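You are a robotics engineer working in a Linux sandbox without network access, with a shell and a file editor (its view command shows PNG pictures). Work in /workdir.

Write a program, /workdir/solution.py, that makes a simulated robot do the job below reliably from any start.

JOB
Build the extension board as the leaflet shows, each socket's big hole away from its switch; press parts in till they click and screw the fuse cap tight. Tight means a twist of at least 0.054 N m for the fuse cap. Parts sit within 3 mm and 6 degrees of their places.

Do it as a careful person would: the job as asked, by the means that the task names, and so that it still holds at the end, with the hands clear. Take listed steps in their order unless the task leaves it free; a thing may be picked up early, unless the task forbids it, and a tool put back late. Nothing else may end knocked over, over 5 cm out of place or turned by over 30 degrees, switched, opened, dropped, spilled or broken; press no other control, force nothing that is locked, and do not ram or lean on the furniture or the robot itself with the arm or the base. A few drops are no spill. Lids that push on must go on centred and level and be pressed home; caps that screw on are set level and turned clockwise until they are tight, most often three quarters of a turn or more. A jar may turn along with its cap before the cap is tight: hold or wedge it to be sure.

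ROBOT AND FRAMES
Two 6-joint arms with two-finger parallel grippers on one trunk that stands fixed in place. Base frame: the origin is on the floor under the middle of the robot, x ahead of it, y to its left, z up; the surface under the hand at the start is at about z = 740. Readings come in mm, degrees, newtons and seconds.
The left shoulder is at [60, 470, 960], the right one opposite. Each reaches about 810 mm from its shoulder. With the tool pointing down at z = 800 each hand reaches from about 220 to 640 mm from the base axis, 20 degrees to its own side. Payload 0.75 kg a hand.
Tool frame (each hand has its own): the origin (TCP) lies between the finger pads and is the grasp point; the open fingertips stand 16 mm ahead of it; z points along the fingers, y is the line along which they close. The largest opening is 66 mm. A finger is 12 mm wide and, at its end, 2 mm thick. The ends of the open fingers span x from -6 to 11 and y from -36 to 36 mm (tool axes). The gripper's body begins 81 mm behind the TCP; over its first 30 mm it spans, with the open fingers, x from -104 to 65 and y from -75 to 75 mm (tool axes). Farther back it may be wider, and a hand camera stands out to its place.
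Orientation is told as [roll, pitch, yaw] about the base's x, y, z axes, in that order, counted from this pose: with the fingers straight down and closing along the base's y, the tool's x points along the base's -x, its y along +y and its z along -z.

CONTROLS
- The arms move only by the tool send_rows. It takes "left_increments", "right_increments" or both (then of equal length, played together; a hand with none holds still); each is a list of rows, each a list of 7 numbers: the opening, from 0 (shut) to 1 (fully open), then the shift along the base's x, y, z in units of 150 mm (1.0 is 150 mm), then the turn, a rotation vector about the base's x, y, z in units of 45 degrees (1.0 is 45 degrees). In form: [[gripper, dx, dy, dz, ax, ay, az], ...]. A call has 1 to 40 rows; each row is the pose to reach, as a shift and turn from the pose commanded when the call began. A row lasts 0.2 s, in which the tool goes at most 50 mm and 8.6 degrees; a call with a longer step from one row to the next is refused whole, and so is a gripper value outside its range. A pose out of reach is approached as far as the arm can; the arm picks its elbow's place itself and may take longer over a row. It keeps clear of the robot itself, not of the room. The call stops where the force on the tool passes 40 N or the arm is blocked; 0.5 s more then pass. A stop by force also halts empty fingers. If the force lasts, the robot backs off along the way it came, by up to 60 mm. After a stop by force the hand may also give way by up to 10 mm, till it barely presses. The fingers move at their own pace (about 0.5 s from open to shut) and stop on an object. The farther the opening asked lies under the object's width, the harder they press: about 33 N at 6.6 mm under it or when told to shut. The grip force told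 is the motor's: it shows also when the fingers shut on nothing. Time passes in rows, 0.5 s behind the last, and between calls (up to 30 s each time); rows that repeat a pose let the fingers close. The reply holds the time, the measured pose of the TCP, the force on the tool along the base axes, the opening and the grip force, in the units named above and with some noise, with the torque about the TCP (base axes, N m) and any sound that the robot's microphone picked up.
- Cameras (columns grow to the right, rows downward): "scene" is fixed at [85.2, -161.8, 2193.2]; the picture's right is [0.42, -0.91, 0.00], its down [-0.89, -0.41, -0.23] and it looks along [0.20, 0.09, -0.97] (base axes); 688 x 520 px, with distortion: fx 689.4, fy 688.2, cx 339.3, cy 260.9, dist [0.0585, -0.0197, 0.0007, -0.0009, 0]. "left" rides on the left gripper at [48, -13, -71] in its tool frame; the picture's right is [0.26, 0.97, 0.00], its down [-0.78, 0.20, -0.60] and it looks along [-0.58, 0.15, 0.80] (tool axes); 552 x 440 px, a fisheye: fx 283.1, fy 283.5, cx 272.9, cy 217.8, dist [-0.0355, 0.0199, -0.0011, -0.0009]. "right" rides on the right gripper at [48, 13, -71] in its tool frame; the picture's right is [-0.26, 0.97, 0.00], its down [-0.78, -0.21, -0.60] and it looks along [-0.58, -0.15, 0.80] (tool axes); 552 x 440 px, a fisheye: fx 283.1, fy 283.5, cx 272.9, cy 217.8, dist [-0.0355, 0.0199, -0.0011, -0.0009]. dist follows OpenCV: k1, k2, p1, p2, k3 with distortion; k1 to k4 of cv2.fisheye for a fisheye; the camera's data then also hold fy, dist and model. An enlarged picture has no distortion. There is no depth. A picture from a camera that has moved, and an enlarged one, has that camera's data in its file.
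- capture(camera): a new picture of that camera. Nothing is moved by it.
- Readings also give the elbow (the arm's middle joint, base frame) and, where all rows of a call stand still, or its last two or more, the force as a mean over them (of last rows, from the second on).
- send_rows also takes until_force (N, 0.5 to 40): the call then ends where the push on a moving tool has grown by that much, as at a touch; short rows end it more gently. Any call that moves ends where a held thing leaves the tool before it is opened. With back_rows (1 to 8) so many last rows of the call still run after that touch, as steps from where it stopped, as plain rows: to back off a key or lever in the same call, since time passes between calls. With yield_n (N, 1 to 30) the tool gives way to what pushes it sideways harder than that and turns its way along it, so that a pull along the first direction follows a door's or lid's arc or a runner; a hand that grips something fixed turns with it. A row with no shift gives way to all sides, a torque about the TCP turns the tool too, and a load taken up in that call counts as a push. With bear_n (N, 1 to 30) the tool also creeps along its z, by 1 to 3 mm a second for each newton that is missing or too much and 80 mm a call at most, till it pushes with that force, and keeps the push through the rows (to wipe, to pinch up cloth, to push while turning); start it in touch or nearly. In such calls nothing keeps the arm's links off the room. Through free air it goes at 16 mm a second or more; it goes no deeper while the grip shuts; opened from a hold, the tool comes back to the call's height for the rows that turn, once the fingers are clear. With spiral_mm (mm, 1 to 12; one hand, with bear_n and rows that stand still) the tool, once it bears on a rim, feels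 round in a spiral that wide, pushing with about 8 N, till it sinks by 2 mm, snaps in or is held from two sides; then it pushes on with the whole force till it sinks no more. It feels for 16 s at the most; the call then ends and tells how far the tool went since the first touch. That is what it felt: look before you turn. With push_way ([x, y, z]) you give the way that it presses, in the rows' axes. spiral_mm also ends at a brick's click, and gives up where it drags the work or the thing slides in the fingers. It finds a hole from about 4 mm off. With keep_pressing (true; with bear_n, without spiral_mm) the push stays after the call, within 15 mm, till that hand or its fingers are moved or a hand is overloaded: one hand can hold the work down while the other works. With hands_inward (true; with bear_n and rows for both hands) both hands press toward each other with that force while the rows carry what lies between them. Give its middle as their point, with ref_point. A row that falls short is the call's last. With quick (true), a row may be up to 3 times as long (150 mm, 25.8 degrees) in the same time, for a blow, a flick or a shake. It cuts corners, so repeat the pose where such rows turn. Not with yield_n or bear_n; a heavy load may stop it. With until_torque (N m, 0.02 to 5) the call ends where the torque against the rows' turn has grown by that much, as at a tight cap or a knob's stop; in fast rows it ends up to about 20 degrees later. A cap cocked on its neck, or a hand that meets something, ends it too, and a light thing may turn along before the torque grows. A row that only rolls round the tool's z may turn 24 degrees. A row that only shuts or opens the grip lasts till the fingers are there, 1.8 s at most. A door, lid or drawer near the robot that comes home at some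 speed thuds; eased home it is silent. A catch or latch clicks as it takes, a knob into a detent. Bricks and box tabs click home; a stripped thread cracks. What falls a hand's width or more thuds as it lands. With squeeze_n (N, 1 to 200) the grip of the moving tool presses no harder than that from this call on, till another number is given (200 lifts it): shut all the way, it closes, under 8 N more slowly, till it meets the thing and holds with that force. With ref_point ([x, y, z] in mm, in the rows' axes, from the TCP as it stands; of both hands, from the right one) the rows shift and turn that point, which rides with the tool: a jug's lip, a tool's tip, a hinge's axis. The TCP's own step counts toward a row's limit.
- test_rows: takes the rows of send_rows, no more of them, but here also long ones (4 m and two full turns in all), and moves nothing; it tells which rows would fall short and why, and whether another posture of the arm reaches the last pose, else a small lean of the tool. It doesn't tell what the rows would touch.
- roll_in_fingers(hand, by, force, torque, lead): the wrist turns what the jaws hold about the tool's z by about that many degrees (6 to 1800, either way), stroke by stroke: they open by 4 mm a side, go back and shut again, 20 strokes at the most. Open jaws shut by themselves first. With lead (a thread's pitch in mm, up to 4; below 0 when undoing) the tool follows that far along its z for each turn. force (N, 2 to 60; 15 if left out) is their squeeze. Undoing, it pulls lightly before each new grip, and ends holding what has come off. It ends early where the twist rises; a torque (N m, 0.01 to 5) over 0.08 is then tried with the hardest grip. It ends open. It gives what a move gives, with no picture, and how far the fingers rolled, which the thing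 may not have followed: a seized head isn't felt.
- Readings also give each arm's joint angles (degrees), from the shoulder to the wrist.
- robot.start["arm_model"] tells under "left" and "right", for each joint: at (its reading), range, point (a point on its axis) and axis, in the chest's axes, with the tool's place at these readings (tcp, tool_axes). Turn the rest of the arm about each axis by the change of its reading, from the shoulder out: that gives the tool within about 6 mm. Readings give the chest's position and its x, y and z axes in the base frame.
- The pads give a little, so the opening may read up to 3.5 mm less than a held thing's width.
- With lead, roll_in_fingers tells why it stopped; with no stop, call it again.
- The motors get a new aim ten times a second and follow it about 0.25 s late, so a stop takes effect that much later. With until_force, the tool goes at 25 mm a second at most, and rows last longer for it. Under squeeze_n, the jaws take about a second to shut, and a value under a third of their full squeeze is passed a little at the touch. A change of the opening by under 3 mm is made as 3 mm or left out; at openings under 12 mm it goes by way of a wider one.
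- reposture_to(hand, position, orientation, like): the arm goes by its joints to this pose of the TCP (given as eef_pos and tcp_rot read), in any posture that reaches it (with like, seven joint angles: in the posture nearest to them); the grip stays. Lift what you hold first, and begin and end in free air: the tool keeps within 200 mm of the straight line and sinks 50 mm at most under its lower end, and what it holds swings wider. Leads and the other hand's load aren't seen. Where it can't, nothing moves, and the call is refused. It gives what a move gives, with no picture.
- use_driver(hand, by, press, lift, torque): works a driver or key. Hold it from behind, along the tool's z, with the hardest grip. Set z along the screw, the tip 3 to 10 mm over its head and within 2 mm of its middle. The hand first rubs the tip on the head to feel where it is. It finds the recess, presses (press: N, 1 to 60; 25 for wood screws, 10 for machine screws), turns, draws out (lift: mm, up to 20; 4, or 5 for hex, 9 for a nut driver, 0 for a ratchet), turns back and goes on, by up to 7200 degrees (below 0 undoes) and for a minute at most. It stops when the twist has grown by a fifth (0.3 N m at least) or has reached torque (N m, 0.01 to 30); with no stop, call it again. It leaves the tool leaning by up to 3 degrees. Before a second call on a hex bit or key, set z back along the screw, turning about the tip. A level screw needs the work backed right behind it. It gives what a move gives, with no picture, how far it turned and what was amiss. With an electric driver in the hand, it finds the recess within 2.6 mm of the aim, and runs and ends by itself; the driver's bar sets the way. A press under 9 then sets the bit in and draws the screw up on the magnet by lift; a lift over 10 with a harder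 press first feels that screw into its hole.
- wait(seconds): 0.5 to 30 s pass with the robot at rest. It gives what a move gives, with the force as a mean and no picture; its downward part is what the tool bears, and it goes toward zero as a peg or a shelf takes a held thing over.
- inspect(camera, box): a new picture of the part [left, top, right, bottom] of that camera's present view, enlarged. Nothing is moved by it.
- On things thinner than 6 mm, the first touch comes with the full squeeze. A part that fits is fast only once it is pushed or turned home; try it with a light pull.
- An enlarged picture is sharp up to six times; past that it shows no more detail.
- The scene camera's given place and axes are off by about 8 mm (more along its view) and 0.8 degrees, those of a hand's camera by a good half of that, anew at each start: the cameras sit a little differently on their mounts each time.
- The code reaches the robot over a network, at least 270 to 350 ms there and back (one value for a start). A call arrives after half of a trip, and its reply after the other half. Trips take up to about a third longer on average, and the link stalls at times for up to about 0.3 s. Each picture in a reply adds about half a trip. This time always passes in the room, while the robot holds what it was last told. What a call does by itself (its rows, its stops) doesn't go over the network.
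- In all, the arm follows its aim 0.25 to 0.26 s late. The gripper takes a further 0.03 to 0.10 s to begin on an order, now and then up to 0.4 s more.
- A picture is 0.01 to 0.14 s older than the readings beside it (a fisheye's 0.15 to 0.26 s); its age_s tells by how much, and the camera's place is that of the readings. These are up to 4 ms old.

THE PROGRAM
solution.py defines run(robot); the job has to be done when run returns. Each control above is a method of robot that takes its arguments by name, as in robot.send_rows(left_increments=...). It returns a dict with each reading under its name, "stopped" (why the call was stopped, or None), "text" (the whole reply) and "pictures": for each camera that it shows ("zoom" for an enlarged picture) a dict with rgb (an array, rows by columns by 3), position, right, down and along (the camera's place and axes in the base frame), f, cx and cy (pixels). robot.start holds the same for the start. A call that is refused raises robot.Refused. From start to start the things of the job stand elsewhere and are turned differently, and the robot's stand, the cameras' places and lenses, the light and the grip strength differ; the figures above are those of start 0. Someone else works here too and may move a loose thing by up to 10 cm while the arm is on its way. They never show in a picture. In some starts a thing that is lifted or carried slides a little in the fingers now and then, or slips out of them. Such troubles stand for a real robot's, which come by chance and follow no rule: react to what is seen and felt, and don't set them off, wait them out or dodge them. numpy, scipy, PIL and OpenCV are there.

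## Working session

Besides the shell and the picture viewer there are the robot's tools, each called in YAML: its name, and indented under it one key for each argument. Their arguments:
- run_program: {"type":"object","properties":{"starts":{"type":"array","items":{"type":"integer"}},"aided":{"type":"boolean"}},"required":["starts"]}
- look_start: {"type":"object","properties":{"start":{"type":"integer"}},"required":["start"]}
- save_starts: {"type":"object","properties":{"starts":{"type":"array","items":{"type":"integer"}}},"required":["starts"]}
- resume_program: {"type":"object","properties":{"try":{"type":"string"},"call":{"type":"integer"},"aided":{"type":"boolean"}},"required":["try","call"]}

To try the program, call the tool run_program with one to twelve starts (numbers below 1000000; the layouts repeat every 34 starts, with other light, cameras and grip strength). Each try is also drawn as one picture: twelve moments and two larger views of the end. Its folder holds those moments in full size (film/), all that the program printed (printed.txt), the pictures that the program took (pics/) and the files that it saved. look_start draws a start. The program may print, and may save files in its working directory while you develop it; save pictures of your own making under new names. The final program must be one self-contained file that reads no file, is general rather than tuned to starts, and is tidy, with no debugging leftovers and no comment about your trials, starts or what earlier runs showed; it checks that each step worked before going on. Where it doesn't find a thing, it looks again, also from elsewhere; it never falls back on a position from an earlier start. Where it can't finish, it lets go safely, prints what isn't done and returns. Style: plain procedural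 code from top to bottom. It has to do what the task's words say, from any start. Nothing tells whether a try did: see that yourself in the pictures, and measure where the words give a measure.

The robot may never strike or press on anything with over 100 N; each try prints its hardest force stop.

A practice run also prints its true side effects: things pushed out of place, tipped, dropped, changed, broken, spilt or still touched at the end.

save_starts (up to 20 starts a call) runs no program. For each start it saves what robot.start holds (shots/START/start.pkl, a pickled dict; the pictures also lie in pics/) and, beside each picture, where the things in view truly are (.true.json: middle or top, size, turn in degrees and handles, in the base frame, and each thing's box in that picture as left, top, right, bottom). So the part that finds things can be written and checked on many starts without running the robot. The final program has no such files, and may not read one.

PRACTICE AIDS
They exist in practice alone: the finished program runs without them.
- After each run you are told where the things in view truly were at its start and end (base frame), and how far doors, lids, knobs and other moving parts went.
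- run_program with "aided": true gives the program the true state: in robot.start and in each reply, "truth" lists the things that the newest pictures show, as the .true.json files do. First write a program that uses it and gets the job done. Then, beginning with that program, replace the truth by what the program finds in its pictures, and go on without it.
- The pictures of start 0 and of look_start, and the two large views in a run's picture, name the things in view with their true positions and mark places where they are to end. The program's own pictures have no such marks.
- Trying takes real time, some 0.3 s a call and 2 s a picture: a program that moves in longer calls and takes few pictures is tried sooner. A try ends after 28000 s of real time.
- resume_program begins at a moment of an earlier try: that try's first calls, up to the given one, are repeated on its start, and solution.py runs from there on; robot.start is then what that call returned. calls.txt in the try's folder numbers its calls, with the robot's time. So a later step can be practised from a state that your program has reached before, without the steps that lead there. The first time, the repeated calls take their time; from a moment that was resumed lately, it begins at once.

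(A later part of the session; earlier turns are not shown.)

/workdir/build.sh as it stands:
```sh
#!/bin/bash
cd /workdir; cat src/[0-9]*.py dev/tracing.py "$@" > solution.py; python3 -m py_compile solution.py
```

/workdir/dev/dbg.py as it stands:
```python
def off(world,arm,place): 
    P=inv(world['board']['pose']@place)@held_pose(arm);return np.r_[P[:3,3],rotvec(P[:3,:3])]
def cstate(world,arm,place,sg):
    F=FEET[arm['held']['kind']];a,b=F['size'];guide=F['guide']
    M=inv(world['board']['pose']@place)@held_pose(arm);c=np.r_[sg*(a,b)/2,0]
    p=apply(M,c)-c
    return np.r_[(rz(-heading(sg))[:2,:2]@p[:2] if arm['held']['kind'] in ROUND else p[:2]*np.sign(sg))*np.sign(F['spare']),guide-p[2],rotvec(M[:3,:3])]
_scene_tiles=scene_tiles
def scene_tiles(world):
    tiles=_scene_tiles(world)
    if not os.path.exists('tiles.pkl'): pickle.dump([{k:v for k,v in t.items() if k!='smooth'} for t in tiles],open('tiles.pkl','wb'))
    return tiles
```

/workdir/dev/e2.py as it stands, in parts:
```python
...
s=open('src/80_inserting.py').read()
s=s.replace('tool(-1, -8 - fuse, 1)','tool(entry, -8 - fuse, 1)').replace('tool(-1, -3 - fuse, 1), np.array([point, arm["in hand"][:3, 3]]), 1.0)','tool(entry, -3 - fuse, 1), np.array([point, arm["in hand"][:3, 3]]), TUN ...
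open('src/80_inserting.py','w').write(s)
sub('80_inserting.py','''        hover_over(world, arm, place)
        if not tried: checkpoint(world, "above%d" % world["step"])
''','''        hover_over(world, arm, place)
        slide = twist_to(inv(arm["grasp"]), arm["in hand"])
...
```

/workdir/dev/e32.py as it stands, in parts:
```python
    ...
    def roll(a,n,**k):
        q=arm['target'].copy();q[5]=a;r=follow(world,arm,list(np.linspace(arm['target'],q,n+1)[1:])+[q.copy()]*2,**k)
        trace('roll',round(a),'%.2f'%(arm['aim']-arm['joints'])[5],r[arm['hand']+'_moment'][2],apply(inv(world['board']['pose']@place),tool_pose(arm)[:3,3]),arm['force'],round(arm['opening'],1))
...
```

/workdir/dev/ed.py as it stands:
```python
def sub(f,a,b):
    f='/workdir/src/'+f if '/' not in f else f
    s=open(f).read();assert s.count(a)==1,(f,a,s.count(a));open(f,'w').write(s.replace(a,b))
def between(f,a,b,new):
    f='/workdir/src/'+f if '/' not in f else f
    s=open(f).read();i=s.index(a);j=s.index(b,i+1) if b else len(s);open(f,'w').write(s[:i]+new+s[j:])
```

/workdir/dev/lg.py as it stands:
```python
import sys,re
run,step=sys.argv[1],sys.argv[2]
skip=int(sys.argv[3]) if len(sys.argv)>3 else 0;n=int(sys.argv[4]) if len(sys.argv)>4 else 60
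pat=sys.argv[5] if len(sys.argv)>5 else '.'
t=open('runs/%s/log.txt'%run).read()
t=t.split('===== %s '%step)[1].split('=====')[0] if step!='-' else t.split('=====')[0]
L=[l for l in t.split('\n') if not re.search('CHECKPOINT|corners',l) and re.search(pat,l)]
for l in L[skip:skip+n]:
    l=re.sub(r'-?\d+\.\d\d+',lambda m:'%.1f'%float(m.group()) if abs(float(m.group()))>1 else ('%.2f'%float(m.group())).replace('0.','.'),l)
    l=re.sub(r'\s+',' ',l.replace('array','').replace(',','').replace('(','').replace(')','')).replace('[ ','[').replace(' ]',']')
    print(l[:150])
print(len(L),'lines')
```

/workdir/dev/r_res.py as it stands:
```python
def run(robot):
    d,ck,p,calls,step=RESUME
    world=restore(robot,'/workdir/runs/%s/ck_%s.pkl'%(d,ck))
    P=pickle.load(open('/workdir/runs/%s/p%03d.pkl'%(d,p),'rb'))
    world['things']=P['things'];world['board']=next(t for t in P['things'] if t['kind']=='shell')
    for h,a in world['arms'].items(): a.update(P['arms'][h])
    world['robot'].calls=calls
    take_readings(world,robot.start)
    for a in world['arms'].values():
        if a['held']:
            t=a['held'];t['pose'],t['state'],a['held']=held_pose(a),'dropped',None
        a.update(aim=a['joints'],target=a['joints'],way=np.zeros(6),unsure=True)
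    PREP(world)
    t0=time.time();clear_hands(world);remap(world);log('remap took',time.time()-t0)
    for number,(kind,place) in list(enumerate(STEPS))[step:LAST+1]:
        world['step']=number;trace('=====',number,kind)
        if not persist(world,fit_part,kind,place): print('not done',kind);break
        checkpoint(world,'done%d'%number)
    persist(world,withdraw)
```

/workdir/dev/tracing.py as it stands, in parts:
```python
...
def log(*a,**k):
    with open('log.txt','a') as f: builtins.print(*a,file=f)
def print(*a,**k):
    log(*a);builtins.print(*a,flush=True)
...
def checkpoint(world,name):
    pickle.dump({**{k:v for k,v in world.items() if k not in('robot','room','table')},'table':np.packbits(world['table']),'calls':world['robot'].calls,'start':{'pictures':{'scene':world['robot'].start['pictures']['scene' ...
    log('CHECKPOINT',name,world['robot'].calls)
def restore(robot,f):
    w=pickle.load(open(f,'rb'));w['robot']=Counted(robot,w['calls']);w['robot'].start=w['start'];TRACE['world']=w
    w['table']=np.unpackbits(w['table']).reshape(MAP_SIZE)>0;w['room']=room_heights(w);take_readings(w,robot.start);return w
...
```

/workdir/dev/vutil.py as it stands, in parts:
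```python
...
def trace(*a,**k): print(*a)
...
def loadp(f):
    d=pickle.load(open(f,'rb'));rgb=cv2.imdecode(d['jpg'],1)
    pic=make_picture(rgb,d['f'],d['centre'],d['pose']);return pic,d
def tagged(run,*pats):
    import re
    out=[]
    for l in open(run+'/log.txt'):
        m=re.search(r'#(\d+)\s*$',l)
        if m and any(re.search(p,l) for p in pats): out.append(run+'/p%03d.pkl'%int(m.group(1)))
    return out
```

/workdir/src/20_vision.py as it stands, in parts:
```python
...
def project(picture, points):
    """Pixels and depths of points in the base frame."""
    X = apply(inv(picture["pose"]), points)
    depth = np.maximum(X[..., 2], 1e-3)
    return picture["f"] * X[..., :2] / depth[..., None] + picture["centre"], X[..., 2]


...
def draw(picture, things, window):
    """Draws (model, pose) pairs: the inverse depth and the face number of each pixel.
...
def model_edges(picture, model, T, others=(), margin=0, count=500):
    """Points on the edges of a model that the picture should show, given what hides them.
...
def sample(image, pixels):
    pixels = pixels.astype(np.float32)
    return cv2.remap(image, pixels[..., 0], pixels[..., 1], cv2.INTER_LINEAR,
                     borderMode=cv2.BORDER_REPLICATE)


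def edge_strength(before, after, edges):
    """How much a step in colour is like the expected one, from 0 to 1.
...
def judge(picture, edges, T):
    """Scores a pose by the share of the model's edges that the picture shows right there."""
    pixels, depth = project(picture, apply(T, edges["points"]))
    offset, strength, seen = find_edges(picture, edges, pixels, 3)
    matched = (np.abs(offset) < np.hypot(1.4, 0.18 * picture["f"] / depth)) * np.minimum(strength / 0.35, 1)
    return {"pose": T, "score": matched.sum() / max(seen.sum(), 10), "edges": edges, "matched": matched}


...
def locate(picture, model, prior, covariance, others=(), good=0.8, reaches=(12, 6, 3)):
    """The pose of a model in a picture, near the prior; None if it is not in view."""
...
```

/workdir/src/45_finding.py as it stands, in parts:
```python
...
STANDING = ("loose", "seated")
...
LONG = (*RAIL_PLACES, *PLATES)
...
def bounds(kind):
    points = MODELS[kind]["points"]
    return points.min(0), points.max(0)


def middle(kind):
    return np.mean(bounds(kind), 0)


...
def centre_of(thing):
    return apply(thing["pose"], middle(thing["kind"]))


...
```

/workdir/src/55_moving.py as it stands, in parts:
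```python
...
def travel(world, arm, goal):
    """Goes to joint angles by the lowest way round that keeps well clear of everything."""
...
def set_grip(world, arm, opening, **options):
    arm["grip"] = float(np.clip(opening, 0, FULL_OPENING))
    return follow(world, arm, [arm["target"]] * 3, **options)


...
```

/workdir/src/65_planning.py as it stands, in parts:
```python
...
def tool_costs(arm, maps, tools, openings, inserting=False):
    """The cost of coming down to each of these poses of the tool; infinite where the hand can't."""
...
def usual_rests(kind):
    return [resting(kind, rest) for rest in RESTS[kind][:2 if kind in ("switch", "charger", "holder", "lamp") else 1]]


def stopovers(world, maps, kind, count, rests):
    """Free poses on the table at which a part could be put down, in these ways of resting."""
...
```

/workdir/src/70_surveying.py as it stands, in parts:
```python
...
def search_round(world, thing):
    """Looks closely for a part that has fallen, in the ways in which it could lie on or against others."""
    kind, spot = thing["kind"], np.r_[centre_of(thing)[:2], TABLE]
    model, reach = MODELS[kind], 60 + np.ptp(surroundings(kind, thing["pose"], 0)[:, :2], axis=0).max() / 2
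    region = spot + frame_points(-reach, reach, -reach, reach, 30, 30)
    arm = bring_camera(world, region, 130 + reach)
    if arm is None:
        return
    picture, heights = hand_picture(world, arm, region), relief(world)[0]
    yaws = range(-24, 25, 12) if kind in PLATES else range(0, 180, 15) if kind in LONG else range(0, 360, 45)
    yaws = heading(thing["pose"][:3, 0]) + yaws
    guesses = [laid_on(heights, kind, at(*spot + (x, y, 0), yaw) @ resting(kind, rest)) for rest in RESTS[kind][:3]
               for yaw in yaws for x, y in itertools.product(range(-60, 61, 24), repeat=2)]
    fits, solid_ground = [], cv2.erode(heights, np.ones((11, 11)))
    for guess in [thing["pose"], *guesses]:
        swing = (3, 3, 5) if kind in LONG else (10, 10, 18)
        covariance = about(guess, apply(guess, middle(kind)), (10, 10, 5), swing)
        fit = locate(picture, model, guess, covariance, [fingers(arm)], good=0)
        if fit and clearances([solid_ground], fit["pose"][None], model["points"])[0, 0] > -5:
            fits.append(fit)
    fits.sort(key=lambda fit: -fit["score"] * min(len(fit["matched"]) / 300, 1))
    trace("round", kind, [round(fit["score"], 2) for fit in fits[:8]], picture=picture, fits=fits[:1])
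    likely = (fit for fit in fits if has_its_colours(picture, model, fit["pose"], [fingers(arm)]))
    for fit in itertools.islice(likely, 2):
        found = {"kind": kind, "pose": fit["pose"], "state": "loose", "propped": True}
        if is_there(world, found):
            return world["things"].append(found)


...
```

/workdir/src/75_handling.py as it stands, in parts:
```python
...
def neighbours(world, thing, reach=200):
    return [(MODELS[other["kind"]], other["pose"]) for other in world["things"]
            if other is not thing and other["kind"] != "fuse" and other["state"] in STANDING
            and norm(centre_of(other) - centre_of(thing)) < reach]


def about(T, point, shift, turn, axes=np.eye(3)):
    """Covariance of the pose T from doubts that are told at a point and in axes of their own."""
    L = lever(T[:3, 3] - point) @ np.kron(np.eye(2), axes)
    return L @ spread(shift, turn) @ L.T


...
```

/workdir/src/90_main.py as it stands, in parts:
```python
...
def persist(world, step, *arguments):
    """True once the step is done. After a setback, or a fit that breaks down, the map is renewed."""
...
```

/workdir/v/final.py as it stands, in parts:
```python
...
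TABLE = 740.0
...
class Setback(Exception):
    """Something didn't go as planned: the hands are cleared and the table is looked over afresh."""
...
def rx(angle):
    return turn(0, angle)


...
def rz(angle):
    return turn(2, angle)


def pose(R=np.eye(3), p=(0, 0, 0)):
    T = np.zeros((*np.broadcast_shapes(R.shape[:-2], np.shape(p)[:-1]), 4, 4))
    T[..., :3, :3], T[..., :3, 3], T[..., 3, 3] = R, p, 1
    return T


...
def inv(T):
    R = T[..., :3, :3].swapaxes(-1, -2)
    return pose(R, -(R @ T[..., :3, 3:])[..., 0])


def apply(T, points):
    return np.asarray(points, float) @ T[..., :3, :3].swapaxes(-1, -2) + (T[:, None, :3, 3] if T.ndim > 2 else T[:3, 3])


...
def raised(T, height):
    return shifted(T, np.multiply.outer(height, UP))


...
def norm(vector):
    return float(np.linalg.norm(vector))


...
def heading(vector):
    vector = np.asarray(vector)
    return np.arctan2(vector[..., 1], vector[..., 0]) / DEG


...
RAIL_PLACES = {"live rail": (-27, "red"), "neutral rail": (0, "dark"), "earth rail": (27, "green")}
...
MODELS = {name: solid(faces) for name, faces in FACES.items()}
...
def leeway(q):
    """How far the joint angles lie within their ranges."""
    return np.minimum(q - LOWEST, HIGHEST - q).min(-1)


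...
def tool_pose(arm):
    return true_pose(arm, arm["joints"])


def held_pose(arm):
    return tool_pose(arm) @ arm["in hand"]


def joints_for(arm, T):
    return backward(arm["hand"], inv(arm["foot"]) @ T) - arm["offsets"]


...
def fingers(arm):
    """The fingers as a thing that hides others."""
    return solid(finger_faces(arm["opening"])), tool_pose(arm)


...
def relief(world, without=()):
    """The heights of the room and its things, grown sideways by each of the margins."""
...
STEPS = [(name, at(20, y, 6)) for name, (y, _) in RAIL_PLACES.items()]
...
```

```bash
cd /workdir && python3 - <<'EOF'
exec(open('dev/ed.py').read())
between('75_handling.py','''    size, propped = np.ptp''','''        return max(filter(None, fits), key=lambda fit: fit["score"], default=None)

    for guesses''','''    size, propped = np.ptp(bounds(kind), axis=0), thing.get("propped")
    depth, swings = 1.5, (0.6, 0.6, min(7, 360 / size.max()))
    if propped:
        depth, swings = 4 if kind in LONG else 1.5, np.minimum(7, 360 / np.maximum(np.roll(size, 1), np.roll(size, 2)))

    def best_fit(guesses, doubt):
        fits = [locate(picture, MODELS[kind], guess, about(guess, apply(guess, middle(kind)), (doubt, doubt, depth),
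                                                           swings, rz(heading(guess[:3, 0]))), others)
                for guess in guesses]
''')
EOF
awk 'length>120 && !/trace\(/ {print FILENAME": "FNR}' src/*.py; wc -l runs/066_start48/calls.txt; sed -n '1,3p;255,262p' runs/066_start48/calls.txt; tail -2 runs/066_start48/calls.txt
cat > dev/which.py <<'EOF'
RESUME=('066_start48','cal',20,260,0);LAST=0
def PREP(world): pass
EOF
cp runs/065_start48/ck_cal.pkl runs/066_start48/; ./build.sh dev/dbg.py dev/r_res.py dev/which.py
```

```text
350 runs/066_start48/calls.txt
1 2.0 s reposture_to
2 4.3 s reposture_to
3 4.7 s inspect
255 869.6 s inspect
256 870.2 s inspect
257 870.7 s inspect
258 871.2 s inspect
259 876.9 s send_rows
260 877.2 s inspect
261 907.3 s send_rows
262 907.7 s inspect
349 1407.7 s inspect
350 1417.6 s send_rows
```

resume_program:
  try: "066_start48"
  call: 260

```text
start 48: the program ran to its end; ended at 1478 s after 122 calls; force stops 0; side effects: xb live is still touched; picture: runs/067_start48/film.png
truly, at the start (base frame, mm): board shell middle [446.0, 128.0, 757.0], turned -89.0 degrees; earth rail middle [359.0, 372.0, 748.0], turned 93.0 degrees; neutral rail middle [314.0, 468.0, 748.0], turned -85.0 degrees; live rail middle [242.0, 437.0, 748.0], turned -98.0 degrees; surge guard middle [246.0, -164.0, 748.0], turned -166.0 degrees; grid frame middle [516.0, 466.0, 746.0], turned -82.0 degrees; socket module middle [299.0, 190.0, 754.0], turned -82.0 degrees; switch module middle [589.0, -25.0, 751.0], turned -96.0 degrees; socket module middle [613.0, 175.0, 754.0], turned 93.0 degrees; switch module middle [304.0, -170.0, 751.0], turned -177.0 degrees; socket module middle [344.0, -258.0, 754.0], turned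 -167.0 degrees; switch module middle [254.0, -242.0, 751.0], turned 5.0 degrees; socket module middle [253.0, -33.0, 754.0], turned -150.0 degrees; switch module middle [346.0, -96.0, 751.0], turned -15.0 degrees; charging module middle [286.0, 76.0, 751.0], turned -173.0 degrees; pilot lamp middle [414.0, 387.0, 747.0], turned -94.0 degrees
truly, at the end (base frame, mm): board shell middle [446.0, 128.0, 757.0], turned -89.0 degrees; earth rail middle [359.0, 372.0, 748.0], turned 93.0 degrees; neutral rail middle [314.0, 468.0, 748.0], turned -85.0 degrees; live rail middle [40.0, 217.0, 838.0], turned 81.0 degrees; cartridge fuse middle [545.0, 75.0, 760.0], turned -90.0 degrees; surge guard middle [246.0, -164.0, 748.0], turned -166.0 degrees; grid frame middle [516.0, 466.0, 746.0], turned -82.0 degrees; socket module middle [299.0, 190.0, 754.0], turned -82.0 degrees; switch module middle [629.0, -81.0, 751.0], turned -118.0 degrees; socket module middle [613.0, 175.0, 754.0], turned 93.0 degrees; switch module middle [304.0, -170.0, 751.0], turned -177.0 degrees; socket module middle [344.0, -258.0, 754.0], turned -167.0 degrees; switch module middle [254.0, -242.0, 751.0], turned 5.0 degrees; socket module middle [253.0, -33.0, 754.0], turned -150.0 degrees; switch module middle [346.0, -96.0, 751.0], turned -15.0 degrees; charging module middle [286.0, 76.0, 751.0], turned -173.0 degrees
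Setback: the fingers don't get down round the live rail.
Setback: no hand can get at the live rail.
Setback: no hand can get at the live rail.
Setback: no hand can get at the live rail.
Setback: no hand can get at the live rail.
Setback: no hand can get at the live rail.
Setback: no hand can get at the live rail.
Setback: no hand can get at the live rail.
not done live rail
```

```bash
cd /workdir && python3 dev/lg.py 067_start48 - 0 60;python3 dev/lg.py 067_start48 0 0 50
```

```text
[272] look live rail .17 [.73 6.9 7.8 27.9 -78.5 -.05] #1
[277] round live rail [.77 .76 .74 .72 .71 .71 .69 .69] #2
[279] look live rail .85 [-.78 1.0 -7.4 -.57 -4.7 -.22] #3
remap took 367.9
[279] 
5 lines
live rail 
[279] plan live rail left False 4.6 12.0 18 [422.9 78.0 754.4] [416.4 78.3 754.4] tilts [18 18] 
[281] look live rail .78 [-.38 -.74 -7.8 1.4 11.7 -.21] #4
[284] at grasp [2.0 -.82 10.2 -0.3 .17 .35] [-7.6 8. 14.5] 
Setback: the fingers don't get down round the live rail.
[296] look live rail .82 [-.07 -1.7 -1.6 -1.7 -2.5 .16] #5
[296] plan live rail right False 9.9 12.0 25 [396.7 73.0 752.8] [416.4 76.6 752.8] tilts [21 21] 
[300] look live rail 0.8 [-.41 11.3 -8.2 2.4 -.64 .92] #6
Setback: no hand can get at the live rail.
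[312] look live rail .79 [-.69 3.4 6.3 -1.9 1.4 -.27] #7
Setback: no hand can get at the live rail.
[323] look live rail 1.0 [.46 22.2 -5.7 1.7 -4.3 -.22] #8
Setback: no hand can get at the live rail.
[334] look live rail .98 [-.33 -.09 -1.1 -.03 6.1 -.41] #9
Setback: no hand can get at the live rail.
[345] look live rail .54 [-9.0 33.6 -16.9 -4.7 171.6 -8.4] #10
[350] round live rail [.85 .85 .85 0.8 .74 .68 .67 .63] #11
[352] look live rail 1.0 [2.8 -98.2 -21.1 -2.3 -19.9 -1.5] #12
Setback: no hand can get at the live rail.
[363] look live rail .97 [-1.6 92.5 -3.2 -2.2 20.2 .52] #13
[368] round live rail [.97 .91 .67 .66 .66 .65 .64 .63] #14
[370] look live rail .92 [.93 -18.2 -19.9 3.0 -23.8 .78] #15
Setback: no hand can get at the live rail.
[381] look live rail .97 [4.6 5.5 -12.2 -1.5 99.1 -.41] #16
Setback: no hand can get at the live rail.
not done live rail
26 lines
```

View /workdir/runs/067_start48/film.png

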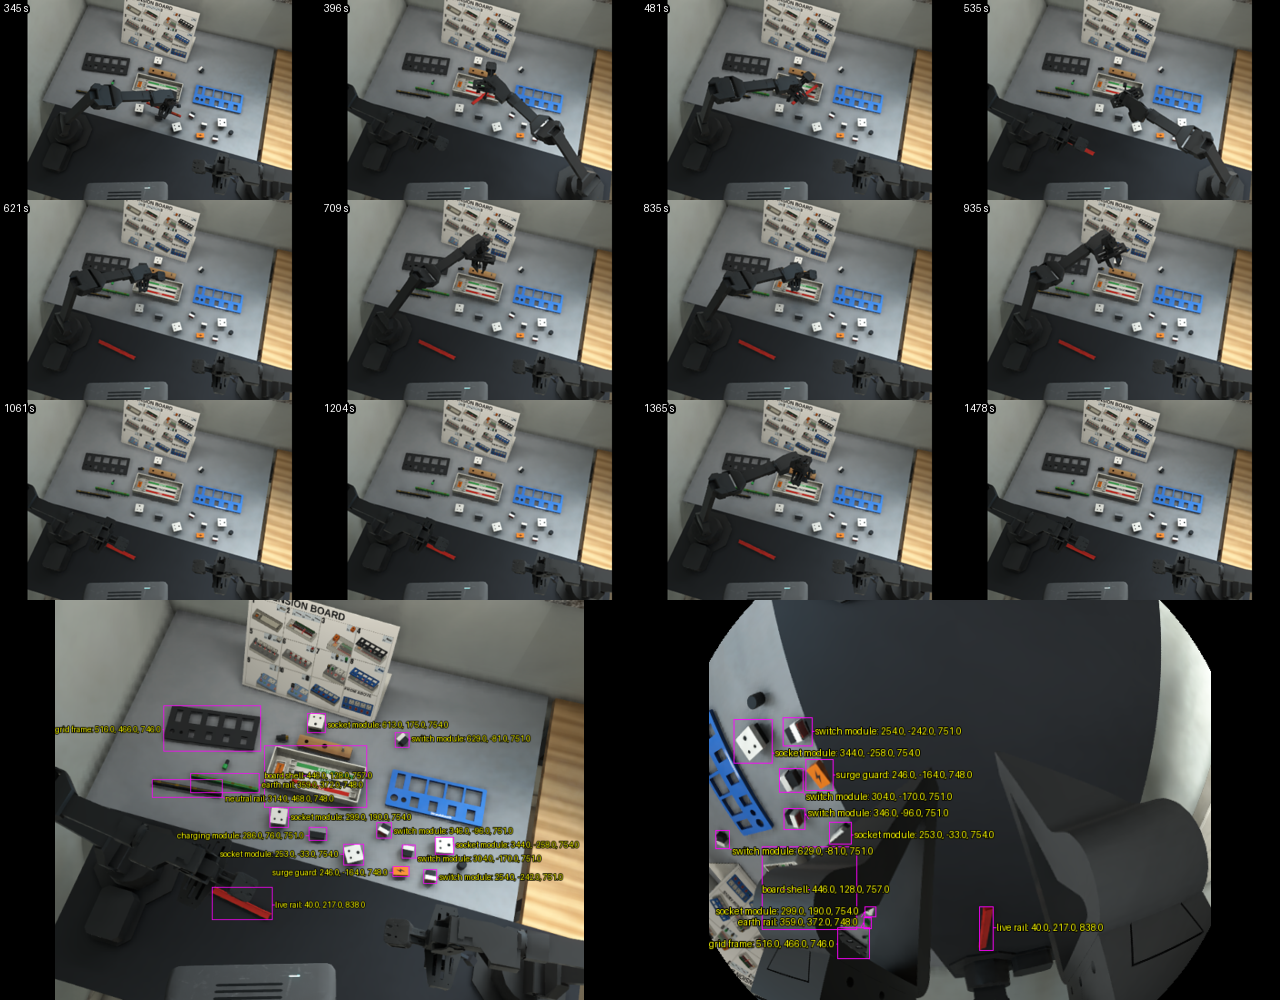

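```bash
cd /workdir && python3 - <<'EOF'
exec(open('dev/ed.py').read())
sub('20_vision.py','''"edges": edges, "matched": matched}
''','''"edges": edges, "matched": matched, "seen": seen}


def discount(picture, fits, others):
    """Scores fits anew, without the edges that other things would show just there anyway."""
    _, faces, colours, _, _ = draw(picture, others, (0, 0, *picture["rgb"].shape[1::-1]))
    known = colours[faces].astype(np.float32)
    for fit in fits:
        pixels, depth = project(picture, apply(fit["pose"], fit["edges"]["points"]))
        side = fit["edges"]["normals"] * (2.5 * picture["f"] / depth)[:, None]
        before, after = (sample(known, (pixels + way * side)[:, None]) for way in (-1, 1))
        new = fit["seen"] & (edge_strength(before, after, fit["edges"])[0][:, 0] < 0.4)
        fit["score"] = min(fit["score"], 0.1 + fit["matched"][new].sum() / max(new.sum(), 20))
''')
EOF
cat > dev/t_disc.py <<'EOF'
exec(open('/workdir/dev/vutil.py').read())
import re
for run in sys.argv[1:]:
  for f in tagged('runs/'+run,r'\] look '):
    pic,d=loadp(f)
    if d['fits'][0] is None: continue
    T=d['fits'][0];kind=d['tag'][1]
    if apply(T,MODELS[kind]['points'])[:,2].max()<TABLE+bounds(kind)[1][2]+4 and kind not in RAIL_PLACES or T[2,2]>.99 and T[2,3]<TABLE+4: continue
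    arm=min(d['arms'].values(),key=lambda a:norm(tool_pose(a)[:3,3]-pic['pose'][:3,3]))
    others=[fingers(arm)]+[(MODELS[t['kind']],t['pose']) for t in d['things'] if t['state'] in STANDING and t['kind']!='fuse' and not(t['kind']==kind and t['state']=='loose' and (kind not in('socket','switch') or norm(centre_of(t)-apply(T,middle(kind)))<25))]
    e=model_edges(pic,MODELS[kind],T,others)
    if e is None: continue
    fit=judge(pic,e,T);s=fit['score'];discount(pic,[fit],others)
    print(run,f[-7:-4],kind,'%.2f -> %.2f'%(s,fit['score']),end=' | ')
  print()
EOF
python3 dev/t_disc.py 067_start48 066_start48 065_start51 065_start49 064_start98 062_start61 062_start67 | sed -E 's/[0-9]{3}_start[0-9]+ //g'
```

```text
001 live rail 0.17 -> 0.17 | 003 live rail 0.82 -> 0.34 | 004 live rail 0.78 -> 0.19 | 005 live rail 0.70 -> 0.32 | 006 live rail 0.75 -> 0.40 | 007 live rail 0.46 -> 0.24 | 008 live rail 0.98 -> 0.10 | 009 live rail 0.98 -> 0.10 | 010 live rail 0.00 -> 0.00 | 012 live rail 0.35 -> 0.11 | 013 live rail 0.91 -> 0.10 | 015 live rail 0.88 -> 0.35 | 016 live rail 0.03 -> 0.03 | 
002 live rail 0.56 -> 0.56 | 004 live rail 0.77 -> 0.77 | 005 live rail 0.86 -> 0.86 | 006 live rail 0.76 -> 0.76 | 007 live rail 0.73 -> 0.73 | 009 live rail 0.58 -> 0.58 | 010 live rail 0.64 -> 0.64 | 011 live rail 0.53 -> 0.53 | 012 live rail 0.64 -> 0.64 | 013 live rail 0.64 -> 0.64 | 014 live rail 0.63 -> 0.63 | 015 live rail 0.57 -> 0.57 | 016 live rail 0.69 -> 0.69 | 017 live rail 0.78 -> 0.78 | 018 live rail 0.38 -> 0.38 | 019 live rail 0.63 -> 0.63 | 020 live rail 0.54 -> 0.54 | 022 live rail 0.52 -> 0.52 | 023 live rail 0.30 -> 0.30 | 024 live rail 0.53 -> 0.53 | 026 live rail 0.40 -> 0.40 | 027 live rail 0.35 -> 0.35 | 
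232 cap 0.28 -> 0.19 | 250 cap 0.54 -> 0.52 | 251 cap 0.32 -> 0.32 | 252 cap 0.80 -> 0.80 | 253 cap 0.56 -> 0.56 | 254 cap 0.83 -> 0.83 | 255 cap 0.62 -> 0.62 | 265 cap 0.79 -> 0.79 | 266 cap 0.64 -> 0.64 | 267 cap 0.77 -> 0.77 | 268 cap 0.67 -> 0.67 | 269 cap 0.78 -> 0.78 | 270 cap 0.73 -> 0.73 | 271 cap 0.77 -> 0.74 | 272 cap 0.74 -> 0.74 | 
049 earth rail 0.79 -> 0.79 | 202 cover 0.89 -> 0.89 | 203 cover 0.81 -> 0.81 | 
158 socket 0.25 -> 0.16 | 160 socket 0.34 -> 0.34 | 162 socket 0.32 -> 0.32 | 164 socket 0.31 -> 0.31 | 166 socket 1.00 -> 1.00 | 167 socket 0.94 -> 0.94 | 

101 socket 0.31 -> 0.14 | 103 socket 0.34 -> 0.13 | 105 socket 0.22 -> 0.22 | 107 socket 0.29 -> 0.19 | 109 socket 0.81 -> 0.81 | 110 socket 0.87 -> 0.87 | 
```

```bash
cd /workdir && python3 - <<'EOF'
exec(open('dev/ed.py').read())
sub('20_vision.py','''def discount(picture, fits, others):
    """Scores fits anew, without the edges that other things would show just there anyway."""
    _, faces, colours, _, _ = draw(picture, others, (0, 0, *picture["rgb"].shape[1::-1]))
    known = colours[faces].astype(np.float32)
''','''def discounted(picture, fits, others):
    """These fits, scored without the edges that other things would show just there anyway."""
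    _, faces, colours, _, _ = draw(picture, others, (0, 0, *picture["rgb"].shape[1::-1]))
    fits, known = list(filter(None, fits)), colours[faces].astype(np.float32)
''')
sub('20_vision.py','''fit["matched"][new].sum() / max(new.sum(), 20))
''','''fit["matched"][new].sum() / max(new.sum(), 20))
    return fits
''')
sub('75_handling.py','''        return max(filter(None, fits), key=lambda fit: fit["score"], default=None)

    for guesses''','''        return max(discounted(picture, fits, others), key=lambda fit: fit["score"], default=None)

    for guesses''')
sub('70_surveying.py','''    fits.sort(key=lambda fit: -fit["score"] * min(len(fit["matched"]) / 300, 1))
''','''    fits = sorted(discounted(picture, fits, neighbours(world, thing, 400)),
                  key=lambda fit: -fit["score"] * min(len(fit["matched"]) / 300, 1))
''')
EOF
cat > dev/t_disc.py <<'EOF'
exec(open('/workdir/dev/vutil.py').read())
import re
for run in sys.argv[1:]:
  n=0
  for f in tagged('runs/'+run,r'\] look '):
    pic,d=loadp(f)
    if d['fits'][0] is None: continue
    T=d['fits'][0];kind=d['tag'][1]
    arm=min(d['arms'].values(),key=lambda a:norm(tool_pose(a)[:3,3]-pic['pose'][:3,3]))
    others=[fingers(arm)]+[(MODELS[t['kind']],t['pose']) for t in d['things'] if t['state'] in STANDING and t['kind']!='fuse' and not(t['kind']==kind and t['state']=='loose' and (kind not in('socket','switch') or norm(centre_of(t)-apply(T,middle(kind)))<25))]
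    e=model_edges(pic,MODELS[kind],T,others)
    if e is None: continue
    fit=judge(pic,e,T);s=fit['score'];discounted(pic,[fit],others);n+=1
    if s-fit['score']>.005: print(run,f[-7:-4],kind,'%.2f -> %.2f'%(s,fit['score']),end=' | ')
  print(n)
EOF
python3 dev/t_disc.py $(ls runs | grep -E '^06[45]_') | sed -E 's/[0-9]{3}_start[0-9]+ //g' | tr '\n' ';'
```

```text
30;31;41;34;33;39;31;158 socket 0.25 -> 0.16 | 92;33;45;34;31;041 switch 0.42 -> 0.38 | 46;14;41;232 cap 0.28 -> 0.19 | 250 cap 0.54 -> 0.52 | 271 cap 0.77 -> 0.74 | 61;32;27;35;39;
```

```bash
cd /workdir && grep "CHECKPOINT cal" runs/065_start47/log.txt; cat > dev/r_rail.py <<'EOF'
_hover=hover_over
def hover_over(world,arm,place):
    k=arm['held']['kind']
    if DROPS.get(k):
        where,roll,h=DROPS[k].pop(0)
        _hover(world,arm,place)
        P=held_pose(arm)
        if where=='table':
            best=None
            for S in stopovers(world,relief(world),k,200,usual_rests(k)):
                for r in (roll,-roll):
                    Q=raised(S@pose(rx(r)),h);c=tool_costs(arm,relief(world) if best is None else maps,(Q@inv(arm['in hand']))[None],np.array([30.]))[0]
                    if best is None: maps=relief(world)
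                    if best is None or c<best[0]: best=(c,Q)
            log('drop cost',best[0]);travel(world,arm,joints_for(arm,best[1]@inv(arm['in hand'])))
        else:
            Qs=[raised(P@pose(rx(r)),h) for r in (roll,-roll)]
            Q=max(Qs,key=lambda Q:leeway(joints_for(arm,Q@inv(arm['in hand']))))
            travel(world,arm,joints_for(arm,Q@inv(arm['in hand'])))
        t=arm['held'];t['pose'],t['state'],arm['held']=held_pose(arm),'dropped',None
        set_grip(world,arm,arm['opening']+25)
        raise Setback('test: let go of the '+k)
    _hover(world,arm,place)
def run(robot):
    world=restore(robot,'/workdir/runs/%s/ck_%s.pkl'%RESUME)
    for number,(kind,place) in list(enumerate(STEPS))[FIRST:LAST+1]:
        world['step']=number;trace('=====',number,kind)
        if not persist(world,fit_part,kind,place): print('not done',kind);break
        checkpoint(world,'done%d'%number)
    persist(world,withdraw)
EOF
cat > dev/which.py <<'EOF'
RESUME=('065_start47','cal');FIRST,LAST=0,2
DROPS={'live rail':[('table',52,45)],'neutral rail':[('board',45,20)],'earth rail':[('board',50,50)]}
EOF
./build.sh dev/dbg.py dev/r_rail.py dev/which.py
```

```text
CHECKPOINT cal 124
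```

resume_program:
  try: "065_start47"
  call: 124

```text
start 47: the program ran to its end; ended at 1607 s after 346 calls; force stops 1, the hardest at 45 N; side effects: none; picture: runs/068_start47/film.png
truly, at the start (base frame, mm): board shell middle [445.0, 57.0, 757.0], turned -91.0 degrees; earth rail middle [369.0, 437.0, 748.0], turned 93.0 degrees; neutral rail middle [312.0, 446.0, 748.0], turned 80.0 degrees; live rail middle [243.0, 396.0, 748.0], turned -90.0 degrees; surge guard middle [276.0, -333.0, 748.0], turned 137.0 degrees; grid frame middle [527.0, 412.0, 746.0], turned -94.0 degrees; socket module middle [313.0, 229.0, 754.0], turned -14.0 degrees; switch module middle [412.0, -248.0, 751.0], turned 15.0 degrees; socket module middle [342.0, 125.0, 754.0], turned -76.0 degrees; switch module middle [277.0, -429.0, 751.0], turned -77.0 degrees; socket module middle [271.0, 116.0, 754.0], turned 160.0 degrees; switch module middle [343.0, -248.0, 751.0], turned 179.0 degrees; socket module middle [370.0, -127.0, 754.0], turned 7.0 degrees; switch module middle [411.0, -352.0, 751.0], turned -134.0 degrees; charging module middle [321.0, 25.0, 751.0], turned 20.0 degrees; pilot lamp middle [420.0, 231.0, 747.0], turned -63.0 degrees
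truly, at the end (base frame, mm): board shell middle [440.0, 51.0, 757.0], turned -91.0 degrees; earth rail middle [466.0, 30.0, 754.0], turned -91.0 degrees; neutral rail middle [440.0, 31.0, 754.0], turned -91.0 degrees; live rail middle [413.0, 31.0, 754.0], turned -91.0 degrees; surge guard middle [276.0, -333.0, 748.0], turned 137.0 degrees; grid frame middle [527.0, 412.0, 746.0], turned -94.0 degrees; socket module middle [313.0, 229.0, 754.0], turned -14.0 degrees; switch module middle [412.0, -248.0, 751.0], turned 15.0 degrees; socket module middle [342.0, 125.0, 754.0], turned -76.0 degrees; switch module middle [277.0, -429.0, 751.0], turned -77.0 degrees; socket module middle [271.0, 116.0, 754.0], turned 160.0 degrees; switch module middle [343.0, -248.0, 751.0], turned 179.0 degrees; socket module middle [370.0, -127.0, 754.0], turned 7.0 degrees; switch module middle [411.0, -352.0, 751.0], turned -134.0 degrees; charging module middle [321.0, 25.0, 751.0], turned 20.0 degrees; pilot lamp middle [420.0, 231.0, 747.0], turned -63.0 degrees
Setback: test: let go of the live rail.
Setback: test: let go of the neutral rail.
Setback: test: let go of the earth rail.
Setback: the earth rail isn't where it was.
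Setback: the earth rail isn't where it was.
Setback: the earth rail isn't where it was.
Setback: the earth rail isn't where it was.
Setback: the earth rail lies outside its place.
```

```bash
cd /workdir && for s in 0 1 2; do python3 dev/lg.py 068_start47 $s 0 80 'plan|look|shut|Setback|found|round|ROBOT|put down|in hand|TRIES|seat|at grasp' | grep -v "in hand" | cut -c1-130; done
```

```text
[124] plan live rail left True 6.7 7.7 18 [222.1 432.9 740.] [393.6 64.8 746.] tilts [5 5] 
[128] look live rail .73 [-.81 -8.2 .94 .03 -.16 -0.] #1
[131] at grasp [.22 1.5 -0.4 0.1 .49 .25] [0.2 1. 1.7] 
[132] shut 6.8 7.7 [.22 1.5 -0.4 0.1 .49 .15] [1.4 -0.7 5.5] 
Setback: test: let go of the live rail.
[150] found {'live rail': 1} ['live rail' [372. 308.] 0.9] #5
[152] look live rail .88 [-1.4 -4.0 .09 -.22 .14 .79] #6
[152] plan live rail left True 1.0 7.7 18 [370.7 304.1 740.1] [392.8 65.0 746.3] tilts [0 0] 
[155] look live rail .93 [.45 .25 -.19 .92 -.11 -.03] #7
[157] at grasp [0.5 -.01 .96 -.21 -.21 .09] [2. -0.9 2.3] 
[158] shut 6.8 7.7 [0.1 .67 .07 -.21 -.12 -.01] [0.8 -0.7 6.7] 
[179] TRIES live rail 1 
[187] seat live rail [.89 0.9] [[0.4 .16 .87 -.66 -.09 -.01] [.51 0.4 .79 -.36 -.03 .03]] #14
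18 lines
[187] plan neutral rail left True 2.4 7.7 18 [292.5 482.6 740.] [420.0 65.8 746.6] tilts [10 10] 
[189] look neutral rail 0.8 [-2.2 -8.2 1.0 .17 0. 0.1] #15
[191] at grasp [.83 0.3 -.16 -.02 -.11 .16] [0.6 0.3 1.9] 
[192] shut 6.8 7.7 [.42 0.4 -.15 -.01 -.02 .04] [-1.4 -0.1 2.6] 
Setback: test: let go of the neutral rail.
[210] found {'neutral rail': 1} ['neutral rail' [348. 42.] .69] #19
[212] look neutral rail .58 [17.1 19.6 -15.5 5.4 179.7 -.07] #20
[212] found {'neutral rail': 1} ['neutral rail' [341. 472.] .68] #21
[214] look neutral rail .62 [6.5 -6.7 -15.7 -5.7 179.6 .61] #22
[214] found {'neutral rail': 1} ['neutral rail' [648. 197.] .65] #23
[216] look neutral rail .78 [3.7 -18.7 .45 -.33 -1.4 .68] #24
[219] found {'neutral rail': 1} ['neutral rail' [355. 98.] .87] #25
[221] look neutral rail .65 [6.9 -101.4 -16.2 -5.2 -179.7 .12] #26
[224] round neutral rail [.98 .98 .98 .98 .97 .97 .97 .97] #27
[227] look neutral rail 0.8 [2.4 -2.3 -21.8 -6.8 -179.3 6.3] #28
[227] plan neutral rail left True 1.0 7.7 18 [421.1 72.7 758.] [419.9 66. 746.4] tilts [4 5] 
[230] look neutral rail .79 [.22 -0.3 -4.1 2.5 -.27 .24] #29
[233] at grasp [.05 -.25 1.1 -.06 -.02 -.03] [0.8 0. 2.4] 
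[234] shut 7.0 7.7 [.76 -.25 .58 -.15 -.13 .17] [2.8 -4. 5.5] 
[258] TRIES neutral rail 1 
[266] seat neutral rail [.67 .68] [[-.01 0.1 .67 -1.6 .02 -.01] [0. -2.6 3.0 -3.5 -1.7 -1.9]] #36
26 lines
[266] plan earth rail left True 1.6 7.7 18 [350.1 472.8 740.] [445.0 61.3 746.5] tilts [10 10] 
[268] look earth rail 0.8 [-2.2 -7.5 .99 .09 -.13 .05] #37
[271] at grasp [.17 .67 .53 .05 -0.1 .34] [1.3 -0.7 2.2] 
[272] shut 6.8 7.7 [.17 .76 -.27 -.08 -.02 .06] [0.8 -0.7 6.] 
Setback: test: let go of the earth rail.
[295] round earth rail [.88 .87 .87 .87 .86 .86 .85 .85] #41
[298] look earth rail .64 [-15.5 61.0 -9.7 -2.0 -66.3 6.5] #42
[300] look earth rail .79 [5.4 -77.0 4.1 3.6 5.9 .06] #43
[300] plan earth rail right False 1.6 15.3 35 [437.1 22.8 806.5] [437.1 22.8 806.5] tilts [18 18] 
[303] look earth rail .86 [3.0 56.2 -1.0 -4.6 -178.7 3.0] #44
Setback: the earth rail isn't where it was.
[314] look earth rail .81 [-11.6 66.7 7.2 2.3 67.1 -1.5] #45
[320] round earth rail [.81 .77 .77 .77 .77 .77 .76 .74] #46
[322] look earth rail .67 [-14.8 -4.2 -2.5 6.0 146.8 -34.9] #47
[322] plan earth rail right False 3.2 15.3 36 [439.8 62.0 771.9] [439.8 62.0 771.9] tilts [21 21] 
[324] look earth rail .66 [1.3 -1.3 12.1 6.3 104.4 -25.3] #48
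[324] plan earth rail left False 1.3 12.0 32 [441.2 60.7 783.9] [441.2 60.7 783.9] tilts [13 13] 
[328] look earth rail .58 [-2.2 2.7 .74 2.5 14.8 -1.4] #49
Setback: the earth rail isn't where it was.
[340] look earth rail .68 [-2. 13.1 -9.4 -4.6 -91.9 23.3] #50
[340] plan earth rail left False 1.4 15.3 35 [439.2 73.9 774.6] [439.2 73.9 774.6] tilts [17 17] 
[342] look earth rail .63 [-3.0 -.35 -4.5 -1.8 -72.2 12.8] #51
[342] plan earth rail left True 1.1 7.7 18 [436.1 73.5 770.0] [445.4 61.6 746.2] tilts [1 10] 
[344] look earth rail .76 [-17.6 -68.1 7.7 5.3 14.3 .98] #52
[344] plan earth rail left True 3.1 7.7 18 [418.5 5.4 777.7] [445.4 61.6 746.2] tilts [20 10] 
[346] look earth rail .53 [-20. 91.7 -9.2 .03 2.7 .64] #53
Setback: the earth rail isn't where it was.
[362] round earth rail [.73 .72 .72 .72 .72 .71 0.7 .69] #54
[365] look earth rail .85 [26.1 1.5 7.0 .88 111.8 9.4] #55
[365] plan earth rail left False 1.2 12.0 32 [465.1 54.8 771.0] [465.1 54.8 771.0] tilts [6 6] 
[368] look earth rail .89 [-23.9 7.1 -21.4 -5.2 -127.6 -4.8] #56
[368] plan earth rail left False 7.5 15.3 24 [441.1 61.9 749.6] [441.1 61.9 749.6] tilts [20 20] 
[370] look earth rail .58 [-1.5 -0.7 1.5 -.08 25.6 .07] #57
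Setback: the earth rail isn't where it was.
[382] look earth rail .76 [-.46 .49 1.2 -.26 5.3 -.21] #58
[382] plan earth rail right False 7.5 15.3 24 [440.7 62.4 750.8] [440.7 62.4 750.8] tilts [21 21] 
[385] look earth rail .61 [0.5 -2.4 0. -.69 -6.3 -.03] #59
[387] at grasp [-.26 -.36 -.12 -.15 -.22 .05] [1.3 0.6 1.1] 
[388] shut 16.6 15.3 [-.41 0. -.32 .06 -0.1 0.2] [-2.9 -2. 4.7] 
[398] shut 7.0 7.7 [0.1 -.38 -0.6 -.32 -.08 -.01] [-3.2 5.4 0.5] 
[405] put down [.84 -.29 .06 .11 .08 .21] [-4.6 0.5 8.1] 
[408] plan earth rail left True 1.8 7.7 18 [310.0 426.1 740.] [445.4 61.6 746.2] tilts [10 10] 
[410] look earth rail .88 [1.0 -1.0 -.62 -.32 .12 0.1] #63
[412] at grasp [1.1 .62 .79 .04 -.14 .04] [0.8 -0.6 2.1] 
[413] shut 6.8 7.7 [1.1 .71 .69 .04 -.14 .04] [-0.1 -1. 3.5] 
[435] TRIES earth rail 1 
[443] seat earth rail [.48 .66] [[.31 .13 1.3 -.24 -.03 -.02] [.18 1.8 3.5 12.0 1.5 1.3]] #70
Setback: the earth rail lies outside its place.
[454] look earth rail .88 [-1.4 -.08 -3.2 -.69 13.0 -1.5] #71
[463] ROBOT send_rows stopped in row 3 left hand: the force on the tool passed its limit at 45 N the readings are from after the s
[469] seat earth rail [.58 .52] [[.12 -.05 .53 .46 -.06 -.06] [-.45 -3.2 3.6 1.0 1.4 1.4]] #74
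59 lines
```

```bash
cd /workdir && R=runs/068_start47; python3 - <<'EOF'
from PIL import Image,ImageDraw
import sys
def m(files,cols,cell,out):
    M=Image.new('RGB',(cols*cell,((len(files)+cols-1)//cols)*cell))
    for j,f in enumerate(files):
        im=Image.open(f);im.thumbnail((cell,cell));ImageDraw.Draw(im).text((2,2),f[-8:],fill=(255,255,0));M.paste(im,(j%cols*cell,j//cols*cell))
    M.save(out,quality=88)
m(['runs/068_start47/o%03d.jpg'%k for k in (24,27,28,41,43,44,45,47,52,55,56,58)],4,380,'v/m.jpg')
EOF
cat > dev/m.py <<'EOF'
from PIL import Image,ImageDraw
import sys
run,cols,cell=sys.argv[1],int(sys.argv[2]),int(sys.argv[3])
files=['runs/%s/o%03d.jpg'%(run,int(k)) if k.isdigit() else k for k in sys.argv[4:]]
M=Image.new('RGB',(cols*cell,((len(files)+cols-1)//cols)*cell))
for j,f in enumerate(files):
    im=Image.open(f);im.thumbnail((cell,cell));ImageDraw.Draw(im).text((2,2),f[-8:],fill=(255,255,0));M.paste(im,(j%cols*cell,j//cols*cell))
M.save('v/m.jpg',quality=88)
EOF
```

```text
(no output)
```

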